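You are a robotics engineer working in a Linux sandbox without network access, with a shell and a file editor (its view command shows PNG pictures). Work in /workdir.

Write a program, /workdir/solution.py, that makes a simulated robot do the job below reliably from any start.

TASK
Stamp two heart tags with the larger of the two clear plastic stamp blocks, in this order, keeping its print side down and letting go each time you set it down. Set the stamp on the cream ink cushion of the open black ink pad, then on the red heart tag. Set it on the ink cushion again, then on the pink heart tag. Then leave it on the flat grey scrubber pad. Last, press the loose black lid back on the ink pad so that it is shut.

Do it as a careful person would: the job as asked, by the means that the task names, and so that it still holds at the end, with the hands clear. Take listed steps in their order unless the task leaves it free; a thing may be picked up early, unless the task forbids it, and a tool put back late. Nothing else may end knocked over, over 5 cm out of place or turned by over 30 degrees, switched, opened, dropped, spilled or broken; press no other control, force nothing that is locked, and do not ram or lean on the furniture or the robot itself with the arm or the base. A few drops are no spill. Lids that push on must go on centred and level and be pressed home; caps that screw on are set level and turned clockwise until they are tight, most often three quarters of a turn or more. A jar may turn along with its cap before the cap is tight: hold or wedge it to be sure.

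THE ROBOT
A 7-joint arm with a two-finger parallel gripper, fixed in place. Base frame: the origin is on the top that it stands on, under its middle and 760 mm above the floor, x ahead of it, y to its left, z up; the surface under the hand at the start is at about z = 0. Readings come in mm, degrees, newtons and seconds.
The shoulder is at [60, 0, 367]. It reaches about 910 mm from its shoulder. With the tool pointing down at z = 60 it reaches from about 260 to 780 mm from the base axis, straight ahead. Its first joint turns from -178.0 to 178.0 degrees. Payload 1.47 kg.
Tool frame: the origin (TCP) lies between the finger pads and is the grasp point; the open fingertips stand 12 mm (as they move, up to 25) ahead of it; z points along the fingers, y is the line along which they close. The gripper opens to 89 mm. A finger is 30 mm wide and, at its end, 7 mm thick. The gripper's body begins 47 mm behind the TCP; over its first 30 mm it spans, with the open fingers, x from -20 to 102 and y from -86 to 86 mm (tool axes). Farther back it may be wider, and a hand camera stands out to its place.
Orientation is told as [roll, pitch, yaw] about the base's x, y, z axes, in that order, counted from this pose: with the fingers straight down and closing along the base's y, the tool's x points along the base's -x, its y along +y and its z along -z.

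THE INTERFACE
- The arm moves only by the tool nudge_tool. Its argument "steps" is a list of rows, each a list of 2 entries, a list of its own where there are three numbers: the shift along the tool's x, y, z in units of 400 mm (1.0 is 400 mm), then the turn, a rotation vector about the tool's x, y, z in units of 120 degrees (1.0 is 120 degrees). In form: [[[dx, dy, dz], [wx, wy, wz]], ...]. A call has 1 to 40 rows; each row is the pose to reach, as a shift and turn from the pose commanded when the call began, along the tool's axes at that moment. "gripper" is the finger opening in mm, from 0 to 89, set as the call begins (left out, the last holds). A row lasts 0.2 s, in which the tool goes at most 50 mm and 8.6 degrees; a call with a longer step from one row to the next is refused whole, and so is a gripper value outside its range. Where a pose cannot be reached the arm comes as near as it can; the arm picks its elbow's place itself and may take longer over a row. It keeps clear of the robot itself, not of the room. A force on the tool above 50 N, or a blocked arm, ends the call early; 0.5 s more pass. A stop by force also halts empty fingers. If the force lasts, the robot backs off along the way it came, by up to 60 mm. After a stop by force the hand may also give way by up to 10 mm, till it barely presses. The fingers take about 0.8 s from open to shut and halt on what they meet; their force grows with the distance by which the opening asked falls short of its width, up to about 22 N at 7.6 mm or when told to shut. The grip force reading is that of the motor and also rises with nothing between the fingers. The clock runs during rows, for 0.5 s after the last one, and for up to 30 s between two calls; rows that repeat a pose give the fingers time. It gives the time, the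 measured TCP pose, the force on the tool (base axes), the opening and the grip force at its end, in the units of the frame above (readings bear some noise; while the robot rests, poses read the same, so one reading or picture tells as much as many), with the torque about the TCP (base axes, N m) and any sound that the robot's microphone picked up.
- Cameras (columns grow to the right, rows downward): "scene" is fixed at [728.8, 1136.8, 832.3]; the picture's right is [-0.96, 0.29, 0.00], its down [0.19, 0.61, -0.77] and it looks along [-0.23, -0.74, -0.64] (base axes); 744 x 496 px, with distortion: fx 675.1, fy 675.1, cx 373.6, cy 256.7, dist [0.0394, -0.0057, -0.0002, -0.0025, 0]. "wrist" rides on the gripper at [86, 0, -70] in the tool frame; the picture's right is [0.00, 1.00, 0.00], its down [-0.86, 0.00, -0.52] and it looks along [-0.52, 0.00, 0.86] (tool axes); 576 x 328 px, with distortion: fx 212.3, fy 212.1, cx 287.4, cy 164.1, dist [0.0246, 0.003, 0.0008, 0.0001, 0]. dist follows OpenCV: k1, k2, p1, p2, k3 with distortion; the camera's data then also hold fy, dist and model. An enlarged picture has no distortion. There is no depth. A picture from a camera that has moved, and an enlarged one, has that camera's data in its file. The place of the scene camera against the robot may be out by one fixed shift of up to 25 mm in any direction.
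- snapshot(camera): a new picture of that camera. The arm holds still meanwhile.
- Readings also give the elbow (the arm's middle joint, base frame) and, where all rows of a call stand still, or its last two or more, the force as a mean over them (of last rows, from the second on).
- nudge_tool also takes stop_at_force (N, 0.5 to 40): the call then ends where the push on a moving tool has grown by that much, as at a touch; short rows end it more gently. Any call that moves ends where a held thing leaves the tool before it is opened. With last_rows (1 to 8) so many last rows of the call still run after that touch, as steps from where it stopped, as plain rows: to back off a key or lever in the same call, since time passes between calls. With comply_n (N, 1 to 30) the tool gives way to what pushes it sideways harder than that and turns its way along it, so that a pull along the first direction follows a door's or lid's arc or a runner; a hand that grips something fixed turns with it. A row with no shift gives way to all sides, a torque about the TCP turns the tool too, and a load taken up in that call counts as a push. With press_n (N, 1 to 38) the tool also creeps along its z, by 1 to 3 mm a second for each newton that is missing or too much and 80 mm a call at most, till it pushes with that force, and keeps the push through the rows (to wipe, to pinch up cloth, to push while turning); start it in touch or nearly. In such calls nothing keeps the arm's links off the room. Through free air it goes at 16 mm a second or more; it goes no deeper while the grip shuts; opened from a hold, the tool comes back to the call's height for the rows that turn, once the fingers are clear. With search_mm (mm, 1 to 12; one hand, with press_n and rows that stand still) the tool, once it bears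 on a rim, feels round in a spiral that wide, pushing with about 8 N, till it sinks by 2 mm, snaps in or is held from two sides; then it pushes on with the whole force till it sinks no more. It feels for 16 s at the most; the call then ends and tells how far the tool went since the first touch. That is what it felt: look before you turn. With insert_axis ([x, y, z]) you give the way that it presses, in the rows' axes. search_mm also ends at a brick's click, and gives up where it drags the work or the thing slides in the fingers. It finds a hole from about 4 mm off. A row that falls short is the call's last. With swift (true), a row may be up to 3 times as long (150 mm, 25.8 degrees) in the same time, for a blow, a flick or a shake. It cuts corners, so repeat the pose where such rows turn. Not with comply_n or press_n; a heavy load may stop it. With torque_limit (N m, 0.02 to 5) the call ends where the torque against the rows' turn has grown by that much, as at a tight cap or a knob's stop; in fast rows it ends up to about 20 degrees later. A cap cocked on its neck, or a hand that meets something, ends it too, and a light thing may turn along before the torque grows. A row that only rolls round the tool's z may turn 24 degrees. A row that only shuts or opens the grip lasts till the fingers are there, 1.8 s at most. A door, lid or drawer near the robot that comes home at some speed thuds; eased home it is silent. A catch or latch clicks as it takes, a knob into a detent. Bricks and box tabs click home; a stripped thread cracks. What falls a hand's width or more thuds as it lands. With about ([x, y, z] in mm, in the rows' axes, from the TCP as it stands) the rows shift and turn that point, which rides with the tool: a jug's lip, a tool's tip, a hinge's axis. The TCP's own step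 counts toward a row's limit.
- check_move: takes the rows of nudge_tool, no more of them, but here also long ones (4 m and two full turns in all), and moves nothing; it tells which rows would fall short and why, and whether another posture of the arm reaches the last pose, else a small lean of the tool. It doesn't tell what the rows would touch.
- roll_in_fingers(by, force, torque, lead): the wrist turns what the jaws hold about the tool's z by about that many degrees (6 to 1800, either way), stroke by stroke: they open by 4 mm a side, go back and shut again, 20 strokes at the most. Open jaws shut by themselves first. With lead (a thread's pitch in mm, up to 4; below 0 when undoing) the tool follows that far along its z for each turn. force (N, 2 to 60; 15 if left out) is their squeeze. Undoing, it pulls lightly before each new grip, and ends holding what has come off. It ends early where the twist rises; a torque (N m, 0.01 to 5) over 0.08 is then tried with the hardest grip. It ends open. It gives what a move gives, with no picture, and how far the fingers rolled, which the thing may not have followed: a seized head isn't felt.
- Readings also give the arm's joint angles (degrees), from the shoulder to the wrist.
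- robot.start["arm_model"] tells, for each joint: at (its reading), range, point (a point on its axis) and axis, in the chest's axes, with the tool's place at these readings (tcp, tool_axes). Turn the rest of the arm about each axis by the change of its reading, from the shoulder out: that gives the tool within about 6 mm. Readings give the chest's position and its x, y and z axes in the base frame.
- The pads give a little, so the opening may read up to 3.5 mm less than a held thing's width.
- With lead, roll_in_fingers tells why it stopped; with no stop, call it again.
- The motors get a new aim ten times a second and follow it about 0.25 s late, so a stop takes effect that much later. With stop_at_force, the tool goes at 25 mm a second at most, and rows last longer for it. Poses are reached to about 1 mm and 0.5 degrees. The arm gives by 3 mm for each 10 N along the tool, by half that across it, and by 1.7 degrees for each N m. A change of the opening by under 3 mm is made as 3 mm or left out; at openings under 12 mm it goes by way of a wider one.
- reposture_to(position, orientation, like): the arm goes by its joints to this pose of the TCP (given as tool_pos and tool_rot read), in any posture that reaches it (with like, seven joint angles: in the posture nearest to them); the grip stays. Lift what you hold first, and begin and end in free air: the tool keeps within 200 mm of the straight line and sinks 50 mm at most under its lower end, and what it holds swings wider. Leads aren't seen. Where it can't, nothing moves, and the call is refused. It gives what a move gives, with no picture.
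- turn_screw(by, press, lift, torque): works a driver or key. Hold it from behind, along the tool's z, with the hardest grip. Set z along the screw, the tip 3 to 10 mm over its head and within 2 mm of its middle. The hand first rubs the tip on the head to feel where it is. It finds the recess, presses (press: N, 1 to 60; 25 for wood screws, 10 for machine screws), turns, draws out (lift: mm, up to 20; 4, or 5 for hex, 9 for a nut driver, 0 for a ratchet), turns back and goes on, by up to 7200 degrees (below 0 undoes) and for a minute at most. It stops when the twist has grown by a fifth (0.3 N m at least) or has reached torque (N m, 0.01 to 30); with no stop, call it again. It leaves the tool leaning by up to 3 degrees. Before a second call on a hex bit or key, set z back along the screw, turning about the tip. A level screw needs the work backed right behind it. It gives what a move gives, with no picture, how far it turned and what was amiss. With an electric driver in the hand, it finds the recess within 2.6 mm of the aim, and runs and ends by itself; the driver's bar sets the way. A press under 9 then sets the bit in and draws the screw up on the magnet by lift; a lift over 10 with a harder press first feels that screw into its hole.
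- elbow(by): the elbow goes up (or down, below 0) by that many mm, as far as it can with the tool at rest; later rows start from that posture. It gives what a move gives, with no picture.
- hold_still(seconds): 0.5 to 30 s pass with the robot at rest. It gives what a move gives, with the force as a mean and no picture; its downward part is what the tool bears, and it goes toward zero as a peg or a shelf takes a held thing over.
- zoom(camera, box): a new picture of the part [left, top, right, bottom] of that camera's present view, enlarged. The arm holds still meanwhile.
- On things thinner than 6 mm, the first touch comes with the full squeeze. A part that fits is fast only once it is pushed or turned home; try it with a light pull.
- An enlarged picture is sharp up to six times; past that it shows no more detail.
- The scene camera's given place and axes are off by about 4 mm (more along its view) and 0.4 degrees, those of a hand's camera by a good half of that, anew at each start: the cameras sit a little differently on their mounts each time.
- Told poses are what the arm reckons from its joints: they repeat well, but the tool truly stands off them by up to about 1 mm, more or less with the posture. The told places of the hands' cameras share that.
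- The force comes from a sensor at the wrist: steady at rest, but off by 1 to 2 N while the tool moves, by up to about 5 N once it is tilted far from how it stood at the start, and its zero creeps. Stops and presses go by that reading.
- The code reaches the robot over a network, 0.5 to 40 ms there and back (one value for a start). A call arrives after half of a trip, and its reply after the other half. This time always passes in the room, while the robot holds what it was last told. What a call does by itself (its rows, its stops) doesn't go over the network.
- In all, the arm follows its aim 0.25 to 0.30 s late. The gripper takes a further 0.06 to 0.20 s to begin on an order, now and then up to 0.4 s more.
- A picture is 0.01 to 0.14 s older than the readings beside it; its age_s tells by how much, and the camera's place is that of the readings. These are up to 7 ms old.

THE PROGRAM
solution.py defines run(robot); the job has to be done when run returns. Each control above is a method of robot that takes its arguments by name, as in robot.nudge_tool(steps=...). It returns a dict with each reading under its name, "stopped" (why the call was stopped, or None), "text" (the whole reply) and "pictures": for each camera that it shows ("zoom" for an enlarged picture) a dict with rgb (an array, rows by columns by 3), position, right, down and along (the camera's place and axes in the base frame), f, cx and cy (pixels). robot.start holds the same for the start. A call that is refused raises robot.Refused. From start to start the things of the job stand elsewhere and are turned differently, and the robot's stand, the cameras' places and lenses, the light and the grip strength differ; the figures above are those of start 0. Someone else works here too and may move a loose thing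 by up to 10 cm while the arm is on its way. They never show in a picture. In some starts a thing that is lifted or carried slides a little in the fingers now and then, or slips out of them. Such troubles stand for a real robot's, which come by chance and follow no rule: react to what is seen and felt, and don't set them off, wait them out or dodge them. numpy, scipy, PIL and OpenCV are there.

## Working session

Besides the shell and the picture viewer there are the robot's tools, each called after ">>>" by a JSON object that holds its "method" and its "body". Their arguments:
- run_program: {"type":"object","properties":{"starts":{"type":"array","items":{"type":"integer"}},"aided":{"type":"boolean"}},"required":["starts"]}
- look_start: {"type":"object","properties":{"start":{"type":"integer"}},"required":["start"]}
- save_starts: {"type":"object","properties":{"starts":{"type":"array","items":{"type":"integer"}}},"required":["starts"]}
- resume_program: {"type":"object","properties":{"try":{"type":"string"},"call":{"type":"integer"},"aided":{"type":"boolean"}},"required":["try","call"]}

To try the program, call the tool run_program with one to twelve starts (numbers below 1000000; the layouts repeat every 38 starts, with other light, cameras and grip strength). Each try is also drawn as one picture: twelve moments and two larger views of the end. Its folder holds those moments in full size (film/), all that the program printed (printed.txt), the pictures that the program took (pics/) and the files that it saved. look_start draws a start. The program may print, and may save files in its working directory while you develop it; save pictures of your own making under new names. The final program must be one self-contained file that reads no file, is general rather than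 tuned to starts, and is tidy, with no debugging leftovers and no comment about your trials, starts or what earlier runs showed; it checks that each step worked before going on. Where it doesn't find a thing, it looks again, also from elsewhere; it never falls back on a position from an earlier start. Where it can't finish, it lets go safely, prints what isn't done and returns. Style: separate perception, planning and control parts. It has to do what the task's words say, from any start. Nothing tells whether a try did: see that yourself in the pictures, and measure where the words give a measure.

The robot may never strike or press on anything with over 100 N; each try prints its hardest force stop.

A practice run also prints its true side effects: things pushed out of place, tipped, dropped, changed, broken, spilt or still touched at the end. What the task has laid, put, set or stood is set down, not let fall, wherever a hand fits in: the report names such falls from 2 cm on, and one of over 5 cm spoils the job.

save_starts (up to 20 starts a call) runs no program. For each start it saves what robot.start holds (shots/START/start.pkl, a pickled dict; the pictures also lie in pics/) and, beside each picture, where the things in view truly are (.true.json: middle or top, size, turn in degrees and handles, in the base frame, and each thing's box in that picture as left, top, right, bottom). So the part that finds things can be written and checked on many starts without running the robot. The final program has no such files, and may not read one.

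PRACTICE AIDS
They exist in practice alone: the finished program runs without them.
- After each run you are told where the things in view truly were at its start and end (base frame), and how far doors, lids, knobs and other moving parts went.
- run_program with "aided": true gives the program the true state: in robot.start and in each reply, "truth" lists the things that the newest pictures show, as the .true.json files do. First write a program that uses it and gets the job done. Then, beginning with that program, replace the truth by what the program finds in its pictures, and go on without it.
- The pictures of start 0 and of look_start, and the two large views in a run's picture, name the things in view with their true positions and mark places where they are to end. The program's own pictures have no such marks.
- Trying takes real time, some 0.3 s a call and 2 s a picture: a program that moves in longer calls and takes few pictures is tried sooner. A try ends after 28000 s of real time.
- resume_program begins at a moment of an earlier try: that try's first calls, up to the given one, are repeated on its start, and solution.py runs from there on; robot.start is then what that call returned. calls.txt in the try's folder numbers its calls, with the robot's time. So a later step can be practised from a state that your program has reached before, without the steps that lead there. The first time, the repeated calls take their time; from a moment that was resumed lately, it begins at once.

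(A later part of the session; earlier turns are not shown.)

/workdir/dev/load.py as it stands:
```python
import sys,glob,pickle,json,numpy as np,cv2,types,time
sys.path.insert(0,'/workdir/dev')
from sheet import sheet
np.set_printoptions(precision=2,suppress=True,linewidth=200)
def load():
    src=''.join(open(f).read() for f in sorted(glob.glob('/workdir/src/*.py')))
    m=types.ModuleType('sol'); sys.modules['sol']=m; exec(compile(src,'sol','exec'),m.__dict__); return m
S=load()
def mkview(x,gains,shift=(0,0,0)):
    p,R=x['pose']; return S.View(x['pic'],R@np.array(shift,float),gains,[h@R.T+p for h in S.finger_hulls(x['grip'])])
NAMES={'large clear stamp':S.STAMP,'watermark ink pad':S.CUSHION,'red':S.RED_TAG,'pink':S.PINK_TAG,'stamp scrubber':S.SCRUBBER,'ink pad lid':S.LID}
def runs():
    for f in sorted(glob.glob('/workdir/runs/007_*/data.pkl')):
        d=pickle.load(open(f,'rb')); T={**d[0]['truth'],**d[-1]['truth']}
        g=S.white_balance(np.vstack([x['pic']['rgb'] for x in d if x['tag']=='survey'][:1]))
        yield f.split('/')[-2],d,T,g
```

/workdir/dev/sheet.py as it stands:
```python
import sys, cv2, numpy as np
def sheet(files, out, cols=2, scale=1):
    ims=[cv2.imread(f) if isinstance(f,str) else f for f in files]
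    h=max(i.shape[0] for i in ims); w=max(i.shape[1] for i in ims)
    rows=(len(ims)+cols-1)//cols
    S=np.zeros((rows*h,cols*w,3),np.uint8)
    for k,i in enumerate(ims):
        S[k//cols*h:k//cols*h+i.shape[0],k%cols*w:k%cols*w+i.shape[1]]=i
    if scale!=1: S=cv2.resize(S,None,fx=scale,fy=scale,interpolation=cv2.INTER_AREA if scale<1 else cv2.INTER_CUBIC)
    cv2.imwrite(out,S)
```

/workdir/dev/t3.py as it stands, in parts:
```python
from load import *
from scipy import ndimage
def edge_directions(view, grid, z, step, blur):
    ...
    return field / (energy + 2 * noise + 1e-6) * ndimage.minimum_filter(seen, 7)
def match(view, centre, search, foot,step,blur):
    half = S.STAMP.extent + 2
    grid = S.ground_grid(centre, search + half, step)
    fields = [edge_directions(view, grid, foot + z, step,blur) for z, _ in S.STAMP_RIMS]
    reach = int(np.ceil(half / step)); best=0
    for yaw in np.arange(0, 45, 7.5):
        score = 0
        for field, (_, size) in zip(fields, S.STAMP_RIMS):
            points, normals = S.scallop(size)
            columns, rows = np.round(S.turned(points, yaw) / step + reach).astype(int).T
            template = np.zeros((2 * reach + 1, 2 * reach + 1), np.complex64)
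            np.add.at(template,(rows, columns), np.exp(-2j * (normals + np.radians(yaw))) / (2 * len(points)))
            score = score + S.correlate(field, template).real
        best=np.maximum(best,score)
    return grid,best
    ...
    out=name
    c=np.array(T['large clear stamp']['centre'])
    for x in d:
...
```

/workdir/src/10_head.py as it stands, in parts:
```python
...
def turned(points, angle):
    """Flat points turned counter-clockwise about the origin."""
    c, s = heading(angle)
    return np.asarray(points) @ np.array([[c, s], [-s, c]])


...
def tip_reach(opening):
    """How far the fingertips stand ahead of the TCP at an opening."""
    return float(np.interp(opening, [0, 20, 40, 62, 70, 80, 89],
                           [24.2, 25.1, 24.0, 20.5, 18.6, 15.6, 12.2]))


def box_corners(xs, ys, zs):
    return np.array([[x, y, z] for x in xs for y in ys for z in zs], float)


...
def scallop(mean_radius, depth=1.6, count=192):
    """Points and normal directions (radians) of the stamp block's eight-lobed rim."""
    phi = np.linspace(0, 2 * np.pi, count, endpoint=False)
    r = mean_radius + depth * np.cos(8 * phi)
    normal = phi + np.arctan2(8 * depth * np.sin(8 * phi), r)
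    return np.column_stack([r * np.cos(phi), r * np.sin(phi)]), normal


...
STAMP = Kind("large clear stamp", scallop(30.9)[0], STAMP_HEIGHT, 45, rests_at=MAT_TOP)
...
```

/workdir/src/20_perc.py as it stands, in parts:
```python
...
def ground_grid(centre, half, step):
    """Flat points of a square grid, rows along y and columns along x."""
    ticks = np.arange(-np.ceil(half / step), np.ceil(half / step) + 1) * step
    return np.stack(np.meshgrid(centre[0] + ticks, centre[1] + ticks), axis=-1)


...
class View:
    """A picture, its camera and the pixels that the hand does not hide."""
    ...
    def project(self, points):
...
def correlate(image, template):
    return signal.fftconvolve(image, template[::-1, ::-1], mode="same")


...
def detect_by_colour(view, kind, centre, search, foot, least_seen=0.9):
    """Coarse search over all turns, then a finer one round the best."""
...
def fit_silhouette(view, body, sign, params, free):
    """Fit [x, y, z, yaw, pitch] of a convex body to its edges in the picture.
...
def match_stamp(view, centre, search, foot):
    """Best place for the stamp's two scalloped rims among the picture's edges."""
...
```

```bash
cd /workdir && sed -i 's/^CUSHION_SIZE, CUSHION_TOP = .*/CUSHION_SIZE, CUSHION_TOP = (76.6, 51.5), 14.0/; s/^LID_BODY = .*/LID_BODY = rounded_block(LID_SIZE, 4.4, 0.0, LID_HEIGHT, 2.4)/; s/^CUSHION_BODY = .*/CUSHION_BODY = rounded_block(CUSHION_SIZE, 1.4, PAD_RIM, CUSHION_TOP, 0.3)/' src/10_head.py && cd dev && cat > t7.py <<'EOF'
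from load import *
exec(open('t3.py').read().split('def match')[0].split('from load import *')[1])
def match(view, centre, search, foot,step,blur):
    half = S.STAMP.extent + 2
    grid = S.ground_grid(centre, search + half, step)
    fields = [edge_directions(view, grid, foot + z, step,blur) for z, _ in S.STAMP_RIMS]
    reach = int(np.ceil(half / step)); best=[]
    for yaw in np.arange(0, 45, 7.5):
        score = 0
        for field, (_, size) in zip(fields, S.STAMP_RIMS):
            points, normals = S.scallop(size)
            columns, rows = np.round(S.turned(points, yaw) / step + reach).astype(int).T
            template = np.zeros((2 * reach + 1, 2 * reach + 1), np.complex64)
            np.add.at(template,(rows, columns), np.exp(-2j * (normals + np.radians(yaw))) / (2 * len(points)))
            score = score + S.correlate(field, template).real
        best.append(score)
    best=np.array(best)
    return grid,(best-0.7*np.maximum(np.roll(best,3,0),0)).max(0)
ims=[]
for name,d,T,g in runs():
    out=name
    c=np.array(T['large clear stamp']['centre'])
    for k_,x in enumerate(d):
        if x['tag']=='survey':
            v=mkview(x,g); t0=time.time()
            grid,sc=match(v,v.origin[:2],350,3.0,1.3,0.6)
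            near=np.linalg.norm(grid-c[:2],axis=-1)<15
            pk=(sc==ndimage.maximum_filter(sc,31))&~near
            s=sc[near].max() if near.any() else 0
            out+=' | %.2f vs %.2f rank %3d'%(s,sc[pk].max(),(sc[pk]>s).sum())
            if name=='007_start5':
                im=v.rgb.clip(0,255).astype(np.uint8)[...,::-1].copy(); im[v.seen==0]=im[v.seen==0]//2+np.uint8([0,0,100]); 
                cv2.circle(im,tuple(v.project(c).astype(int).tolist()),30,(0,255,0),1); ims.append(im)
    print(out,'%.2f'%(time.time()-t0))
sheet(ims,'a.png',2,1.4)
EOF
python3 t7.py
```

```text
007_start1 | 0.27 vs 0.36 rank  16 | 0.25 vs 0.41 rank  19 | 0.11 vs 0.35 rank  95 | 0.26 vs 0.30 rank  11 0.22
007_start11 | 0.34 vs 0.35 rank   3 | 0.32 vs 0.41 rank   5 | 0.01 vs 0.34 rank 141 | 0.35 vs 0.34 rank   0 0.26
007_start12 | 0.30 vs 0.34 rank   3 | 0.34 vs 0.38 rank   3 | 0.14 vs 0.36 rank  52 | 0.34 vs 0.29 rank   0 0.29
007_start16 | 0.32 vs 0.35 rank   2 | 0.59 vs 0.36 rank   0 | 0.10 vs 0.29 rank 120 | 0.23 vs 0.34 rank  28 0.27
007_start17 | 0.28 vs 0.32 rank   8 | 0.26 vs 0.36 rank  12 | 0.03 vs 0.30 rank 154 | 0.32 vs 0.32 rank   1 0.27
007_start21 | 0.32 vs 0.31 rank   0 | 0.25 vs 0.31 rank  20 | 0.28 vs 0.30 rank   1 | 0.35 vs 0.29 rank   0 0.32
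007_start24 | 0.37 vs 0.34 rank   0 | 0.11 vs 0.40 rank 105 | 0.26 vs 0.34 rank  11 | 0.30 vs 0.32 rank   1 0.31
007_start27 | 0.38 vs 0.34 rank   0 | 0.27 vs 0.37 rank  19 | 0.34 vs 0.33 rank   0 | 0.39 vs 0.32 rank   0 0.31
007_start3 | 0.32 vs 0.29 rank   0 | 0.24 vs 0.30 rank  19 | 0.24 vs 0.28 rank   9 | 0.31 vs 0.28 rank   0 0.32
007_start30 | 0.46 vs 0.35 rank   0 | 0.62 vs 0.39 rank   0 | 0.22 vs 0.32 rank  21 | 0.35 vs 0.30 rank   0 0.31
007_start5 | 0.31 vs 0.34 rank   3 | 0.58 vs 0.38 rank   0 | 0.11 vs 0.31 rank 100 | 0.35 vs 0.29 rank   0 0.32
007_start8 | 0.26 vs 0.31 rank   7 | 0.32 vs 0.31 rank   0 | 0.29 vs 0.28 rank   0 | 0.28 vs 0.27 rank   0 0.31
```

View /workdir/dev/a.png

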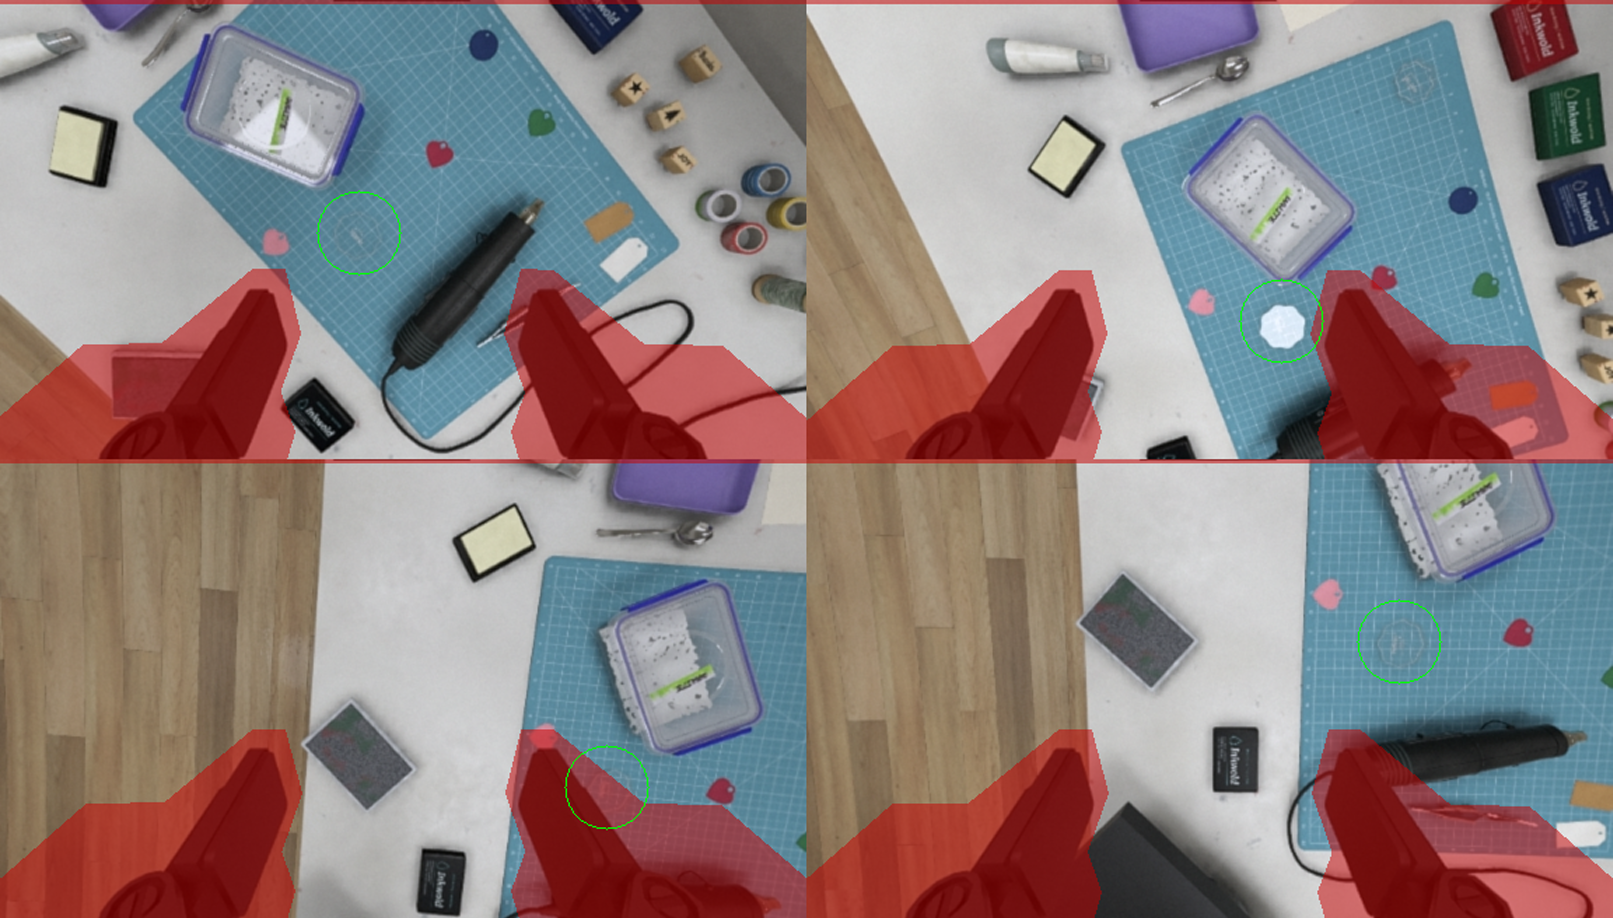

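```bash
cd /workdir/dev && cat > t8.py <<'EOF'
from load import *
def finger_hulls(opening):
    inner, tip = opening / 2, S.tip_reach(opening)
    pad = S.box_corners((-17, 17), (inner - 2, inner + 9), (tip + 3,))
    knuckle = S.box_corners((-17, 17), (inner - 2, inner + 19), (tip - 30,))
    link = S.box_corners((-17, 17), (inner - 4, inner + 22), (tip - 30,tip-55))
    return [part * [1, side, 1] for part in (np.vstack([pad, knuckle]), link) for side in (1, -1)]
P='/workdir/runs/005_start0/pics/'
def pic(n):
    j=json.load(open(P+n+'.json')); j['rgb']=cv2.imread(P+n+'.png')[...,::-1]; return j
ims=[]
for n,o in (('010_wrist',60),('073_wrist',65),('061_wrist',89),('107_wrist',None),('092_wrist',None),('015_wrist',60)):
    p=pic(n)
    A=np.array([p['right'],p['down'],p['along']]).T; M=np.array([[0,1,0],[-.855,0,-.518],[-.518,0,.855]]).T
    R=A@M.T; t=np.array(p['position'])-R@S.CAMERA_IN_TOOL
    v=S.View(p,hidden_by=[h@R.T+t for h in finger_hulls(o or 89)])
    im=((v.rgb/255)**.6*255).astype(np.uint8)[...,::-1].copy()
    cs,_=cv2.findContours((v.seen==0).astype(np.uint8),cv2.RETR_LIST,cv2.CHAIN_APPROX_NONE); cv2.drawContours(im,cs,-1,(0,0,255),1); ims.append(im)
sheet(ims,'a.png',2,1.3)
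print(list(p.keys()))
EOF
python3 t8.py
```

```text
['position', 'right', 'down', 'along', 'f', 'cx', 'cy', 'fy', 'dist', 'model', 'age_s', 'rgb']
```

View /workdir/dev/a.png

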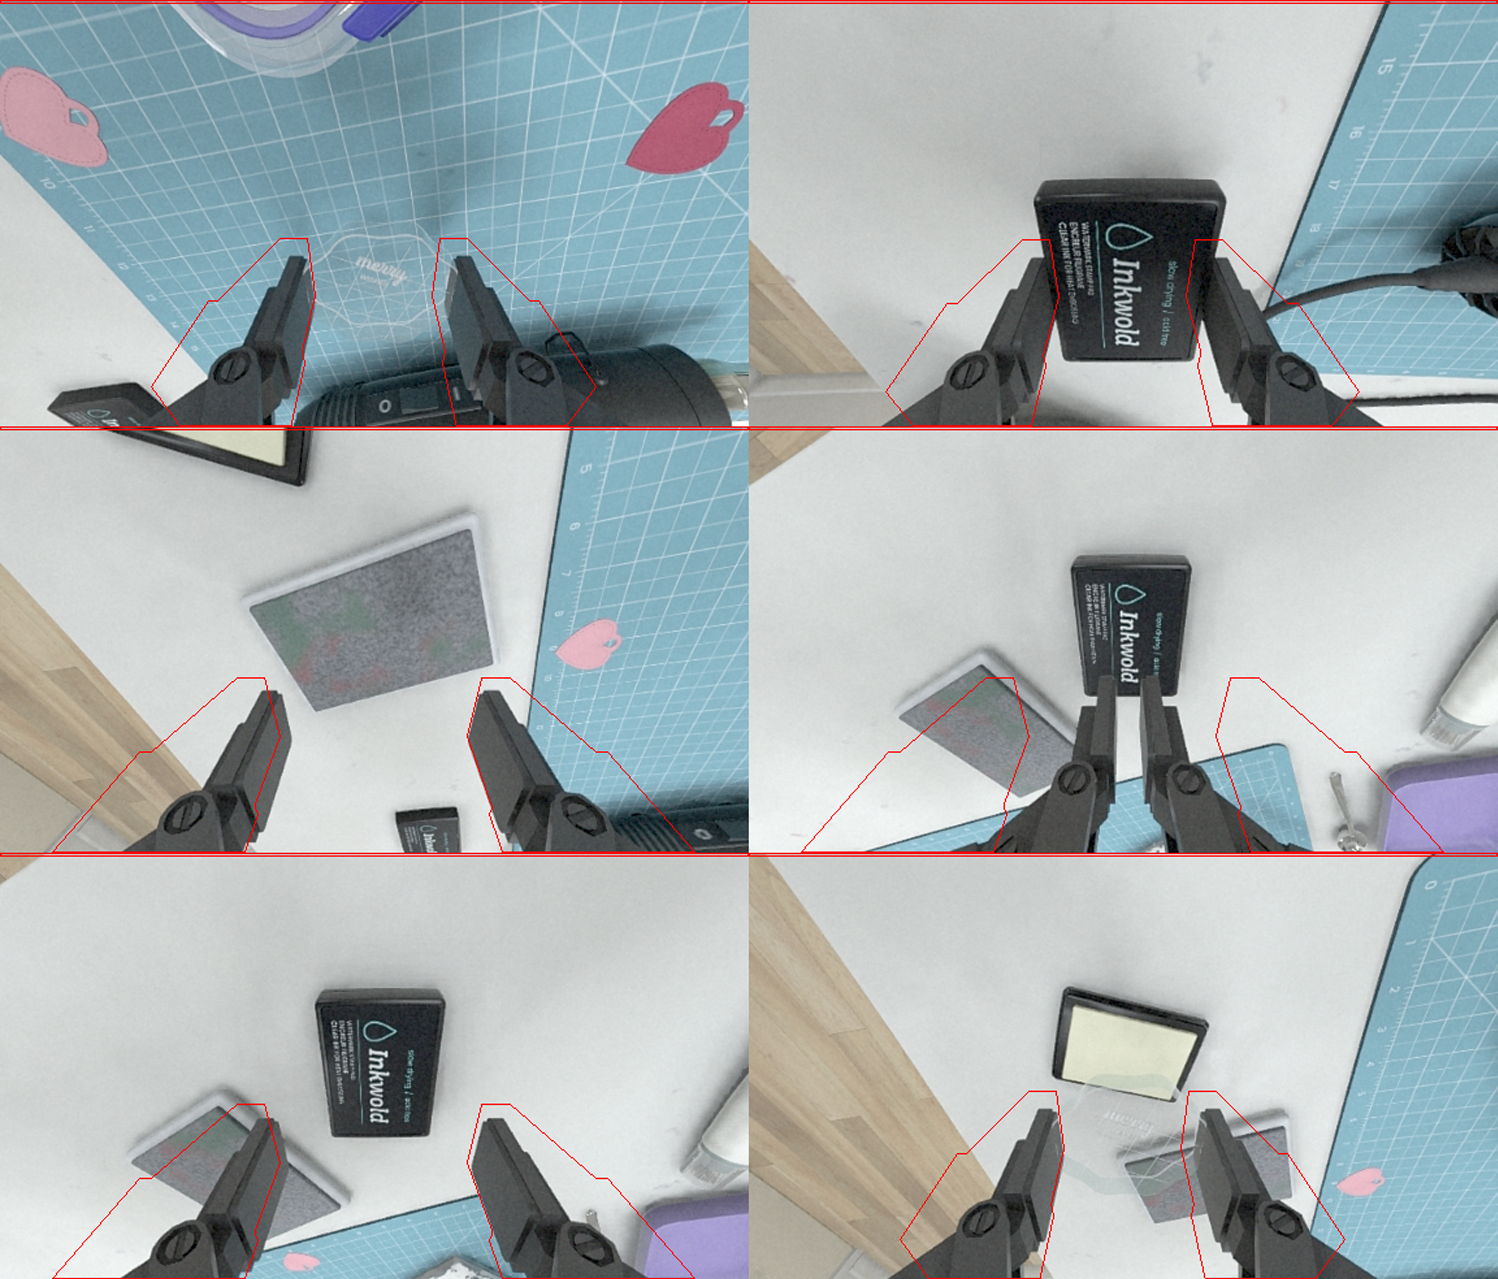

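```bash
cd /workdir/dev && cat > t9.py <<'EOF'
from load import *
st=pickle.load(open('/workdir/shots/1/start.pkl','rb'))
for j in st['arm_model']['joints'] if 'joints' in st['arm_model'] else [st['arm_model']]: print(j)
print([k for k in st]); 
R_=list(runs())
for x in R_[0][1]:
    if x.get('name')=='ink pad lid': print(x['pose'][0], x['pose'][1][:,2])
data=[]
for name,d,T,g in R_:
    A=[];b=[]
    for x in d:
        if x.get('name')=='ink pad lid':
            c=np.array(x['truth']['ink pad lid']['centre']); v=mkview(x,g)
            r=S.detect_by_colour(v,S.LID,c[:2],20,0.0,0.6)
            p,sh=S.fit_silhouette(v,S.LID_BODY,1,[*r.xy,0,r.yaw,0],[0,1,2,3])
            A.append(np.c_[-x['pose'][1],np.eye(3)[:,:2]]); b.append(p[:3])
    sol=np.linalg.lstsq(np.vstack(A),np.concatenate(b),rcond=None)[0]
    res=np.vstack(A)@sol-np.concatenate(b)
    out=f'{name} shift {sol[:3]} lid err {sol[3:]-c[:2]} res {abs(res).max():.2f}'
    for x in d:
        if x.get('name')=='large clear stamp':
            t=x['truth']['large clear stamp']; c=np.array(t['centre']); v=mkview(x,g,sol[:3])
            r=S.match_stamp(v,c[:2],10,3.0); out+=' | %.2f %s'%(r.score,r.xy-c[:2]); data.append((v,r,t,x['tag']))
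    print(out)
pickle.dump([(v.__dict__,r.xy,r.yaw,t,tag) for v,r,t,tag in data],open('stamps.pkl','wb'))
EOF
python3 t9.py
```

```text
{'at': [53.74, -9.13, 5.82, 143.57, 1.3, 45.54, -121.46], 'range': [[-175.0, 175.0], [-116.0, 118.0], [-175.0, 175.0], [-3.0, 181.0], [-175.0, 175.0], [-95.0, 178.0], [-175.0, 175.0]], 'point': [[60.0, 0.0, 0.0], [60.0, 0.0, 0.0], [32.5, -37.5, 289.3], [58.7, 7.2, 297.6], [212.9, 263.0, 113.0], [212.9, 263.0, 113.0], [252.5, 327.9, 15.9]], 'axis': [[0.0, 0.0, 1.0], [-0.8063, 0.5914, 0.0], [-0.0939, -0.128, 0.9873], [-0.8614, 0.5077, -0.0161], [0.372, 0.609, -0.7006], [-0.8534, 0.5213, 0.0001], [-0.0001, -0.0001, -1.0]], 'slides': [False, False, False, False, False, False, False], 'tcp': [252.5, 327.9, -133.9], 'tool_axes': [[-1.0, -0.0006, 0.0001], [-0.0007, 1.0, -0.0001], [-0.0001, -0.0001, -1.0]]}
['stopped', 'text', 'time_s', 'tool_pos', 'tool_rot', 'wrist_force', 'torque', 'grip_width', 'grasp_force', 'joint angles', 'elbow', 'chest position', 'chest axes', 'pictures', 'arm_model']
[191.5 118.7 130.4] [-0.  0. -1.]
[220.4  75.3 130.4] [-0. -0. -1.]
007_start1 shift [ 2.33  4.35 -3.3 ] lid err [0.28 0.5 ] res 0.07 | 0.75 [-2.4  1.2] | 0.83 [0.6 0. ] | 0.79 [0.6 0. ]
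007_start11 shift [-0.52 -0.21 -1.74] lid err [-0.35 -0.41] res 0.16 | 0.80 [-0.6  0. ] | 0.79 [ 0.6 -1.2] | 0.77 [ 0.6 -0.6]
007_start12 shift [ 0.85 -0.05  0.43] lid err [-1.29 -0.88] res 0.04 | 0.81 [-3.6  0.6] | 0.79 [-1.8  0. ] | 0.79 [-1.8 -0.6]
007_start16 shift [ 1.68  0.29 -1.15] lid err [-0.11  0.14] res 0.11 | 0.80 [0.6 1.2] | 0.78 [1.2 0. ] | 0.77 [0.6 0.6]
007_start17 shift [0.97 1.19 0.12] lid err [ 0.42 -0.41] res 0.02 | 0.70 [-0.6  1.2] | 0.77 [ 0.6 -1.2] | 0.77 [ 0.6 -0.6]
007_start21 shift [ 5.19  0.09 -4.87] lid err [ 0.32 -0.3 ] res 0.08 | 0.83 [0.6 0.6] | 0.73 [ 0.6 -0.6] | 0.73 [ 0.6 -0.6]
007_start24 shift [-2.41 -0.09 -2.35] lid err [-0.21  0.  ] res 0.03 | 0.85 [0.6 0. ] | 0.77 [0.6 0. ] | 0.76 [0. 0.]
007_start27 shift [-1.81  2.51  3.58] lid err [-0.35  0.5 ] res 0.02 | 0.84 [-0.6  2.4] | 0.76 [-0.6  1.2] | 0.77 [0.  1.2]
007_start3 shift [-4.7  -1.62  0.11] lid err [-1.82 -0.77] res 0.07 | 0.79 [-1.2  0.6] | 0.76 [-1.2  0.6] | 0.78 [-1.2  1.2]
007_start30 shift [ 1.27 -2.37  0.73] lid err [ 0.09 -0.97] res 0.08 | 0.81 [ 1.2 -1.8] | 0.75 [ 0.6 -1.2] | 0.76 [ 0.6 -1.2]
007_start5 shift [ 0.19 -0.04  3.06] lid err [-0.95  0.78] res 0.04 | 0.80 [-2.4  1.2] | 0.78 [-0.6  0. ] | 0.77 [-0.6  0. ]
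007_start8 shift [-1.58  0.63  1.05] lid err [-0.16  0.26] res 0.10 | 0.81 [0. 0.] | 0.75 [0.  1.2] | 0.77 [-0.6  0.6]
```

```bash
cd /workdir/dev && cat > t10.py <<'EOF'
from load import *
from scipy import ndimage
D=pickle.load(open('stamps.pkl','rb'))
zs=np.arange(0,15.1,1.0); rs=np.arange(29,33.01,0.25)
tot={dep:np.zeros((len(zs),len(rs))) for dep in (1.2,1.5,1.8)}
n=0
for dct,xy,yaw,t,tag in D:
    if tag!='near': continue
    v=S.View.__new__(S.View); v.__dict__.update(dct); n+=1
    c=xy; step=.3
    grid=S.ground_grid(c,40,step); m=grid.shape[0]//2
    for i,z in enumerate(zs):
        f=S.edge_directions(v,grid,3+z,step)
        for dep in tot:
            for j,r in enumerate(rs):
                p,nn=S.scallop(r,dep); q=np.round(S.turned(p,t['yaw'])/step+m).astype(int)
                tot[dep][i,j]+=(f[q[:,1],q[:,0]]*np.exp(-2j*(nn+np.radians(t['yaw'])))).real.mean()
print(rs)
for dep in tot: print(dep,(tot[dep]/n).max(1))
print(np.c_[zs,(tot[1.5]/n*100).round()].astype(int))
EOF
python3 t10.py
```

```text
[29.   29.25 29.5  29.75 30.   30.25 30.5  30.75 31.   31.25 31.5  31.75 32.   32.25 32.5  32.75 33.  ]
1.2 [0.76 0.79 0.81 0.82 0.83 0.83 0.81 0.79 0.75 0.72 0.76 0.78 0.79 0.79 0.77 0.73]
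1.5 [0.76 0.79 0.81 0.82 0.83 0.83 0.81 0.79 0.74 0.72 0.76 0.78 0.79 0.79 0.76 0.73]
1.8 [0.74 0.77 0.8  0.81 0.82 0.81 0.8  0.76 0.71 0.7  0.74 0.77 0.77 0.77 0.74 0.7 ]
[[ 0 21 26 32 39 45 53 60 66 71 74 76 76 75 72 69 65 60]
 [ 1 23 31 39 48 56 64 70 74 77 79 79 78 77 74 70 65 60]
 [ 2 29 39 50 59 67 73 77 79 81 81 81 79 77 73 69 63 57]
 [ 3 39 51 61 68 74 78 81 82 82 82 81 78 76 71 66 59 51]
 [ 4 49 60 68 74 78 81 83 83 82 81 79 76 72 66 60 53 46]
 [ 5 57 66 73 77 80 82 83 82 81 78 75 70 65 59 54 50 46]
 [ 6 61 69 75 78 81 81 81 79 76 72 68 63 58 55 53 52 52]
 [ 7 63 70 75 77 79 78 76 73 69 65 61 58 57 58 59 59 59]
 [ 8 62 68 72 74 74 72 69 65 61 59 59 60 63 65 66 67 65]
 [ 9 59 64 67 67 66 64 61 59 59 61 64 68 71 72 72 70 66]
 [10 53 57 58 58 58 58 58 61 64 69 72 75 76 75 73 70 64]
 [11 44 47 49 52 55 58 63 67 72 76 78 78 78 75 71 66 59]
 [12 35 40 45 51 58 64 70 74 77 79 79 78 76 72 67 60 51]
 [13 31 39 48 56 63 70 74 77 78 79 77 75 71 66 59 51 42]
 [14 33 43 52 60 66 72 75 76 76 75 73 69 63 57 49 42 35]
 [15 38 46 54 61 66 70 72 73 72 69 65 60 54 48 43 37 31]]
```

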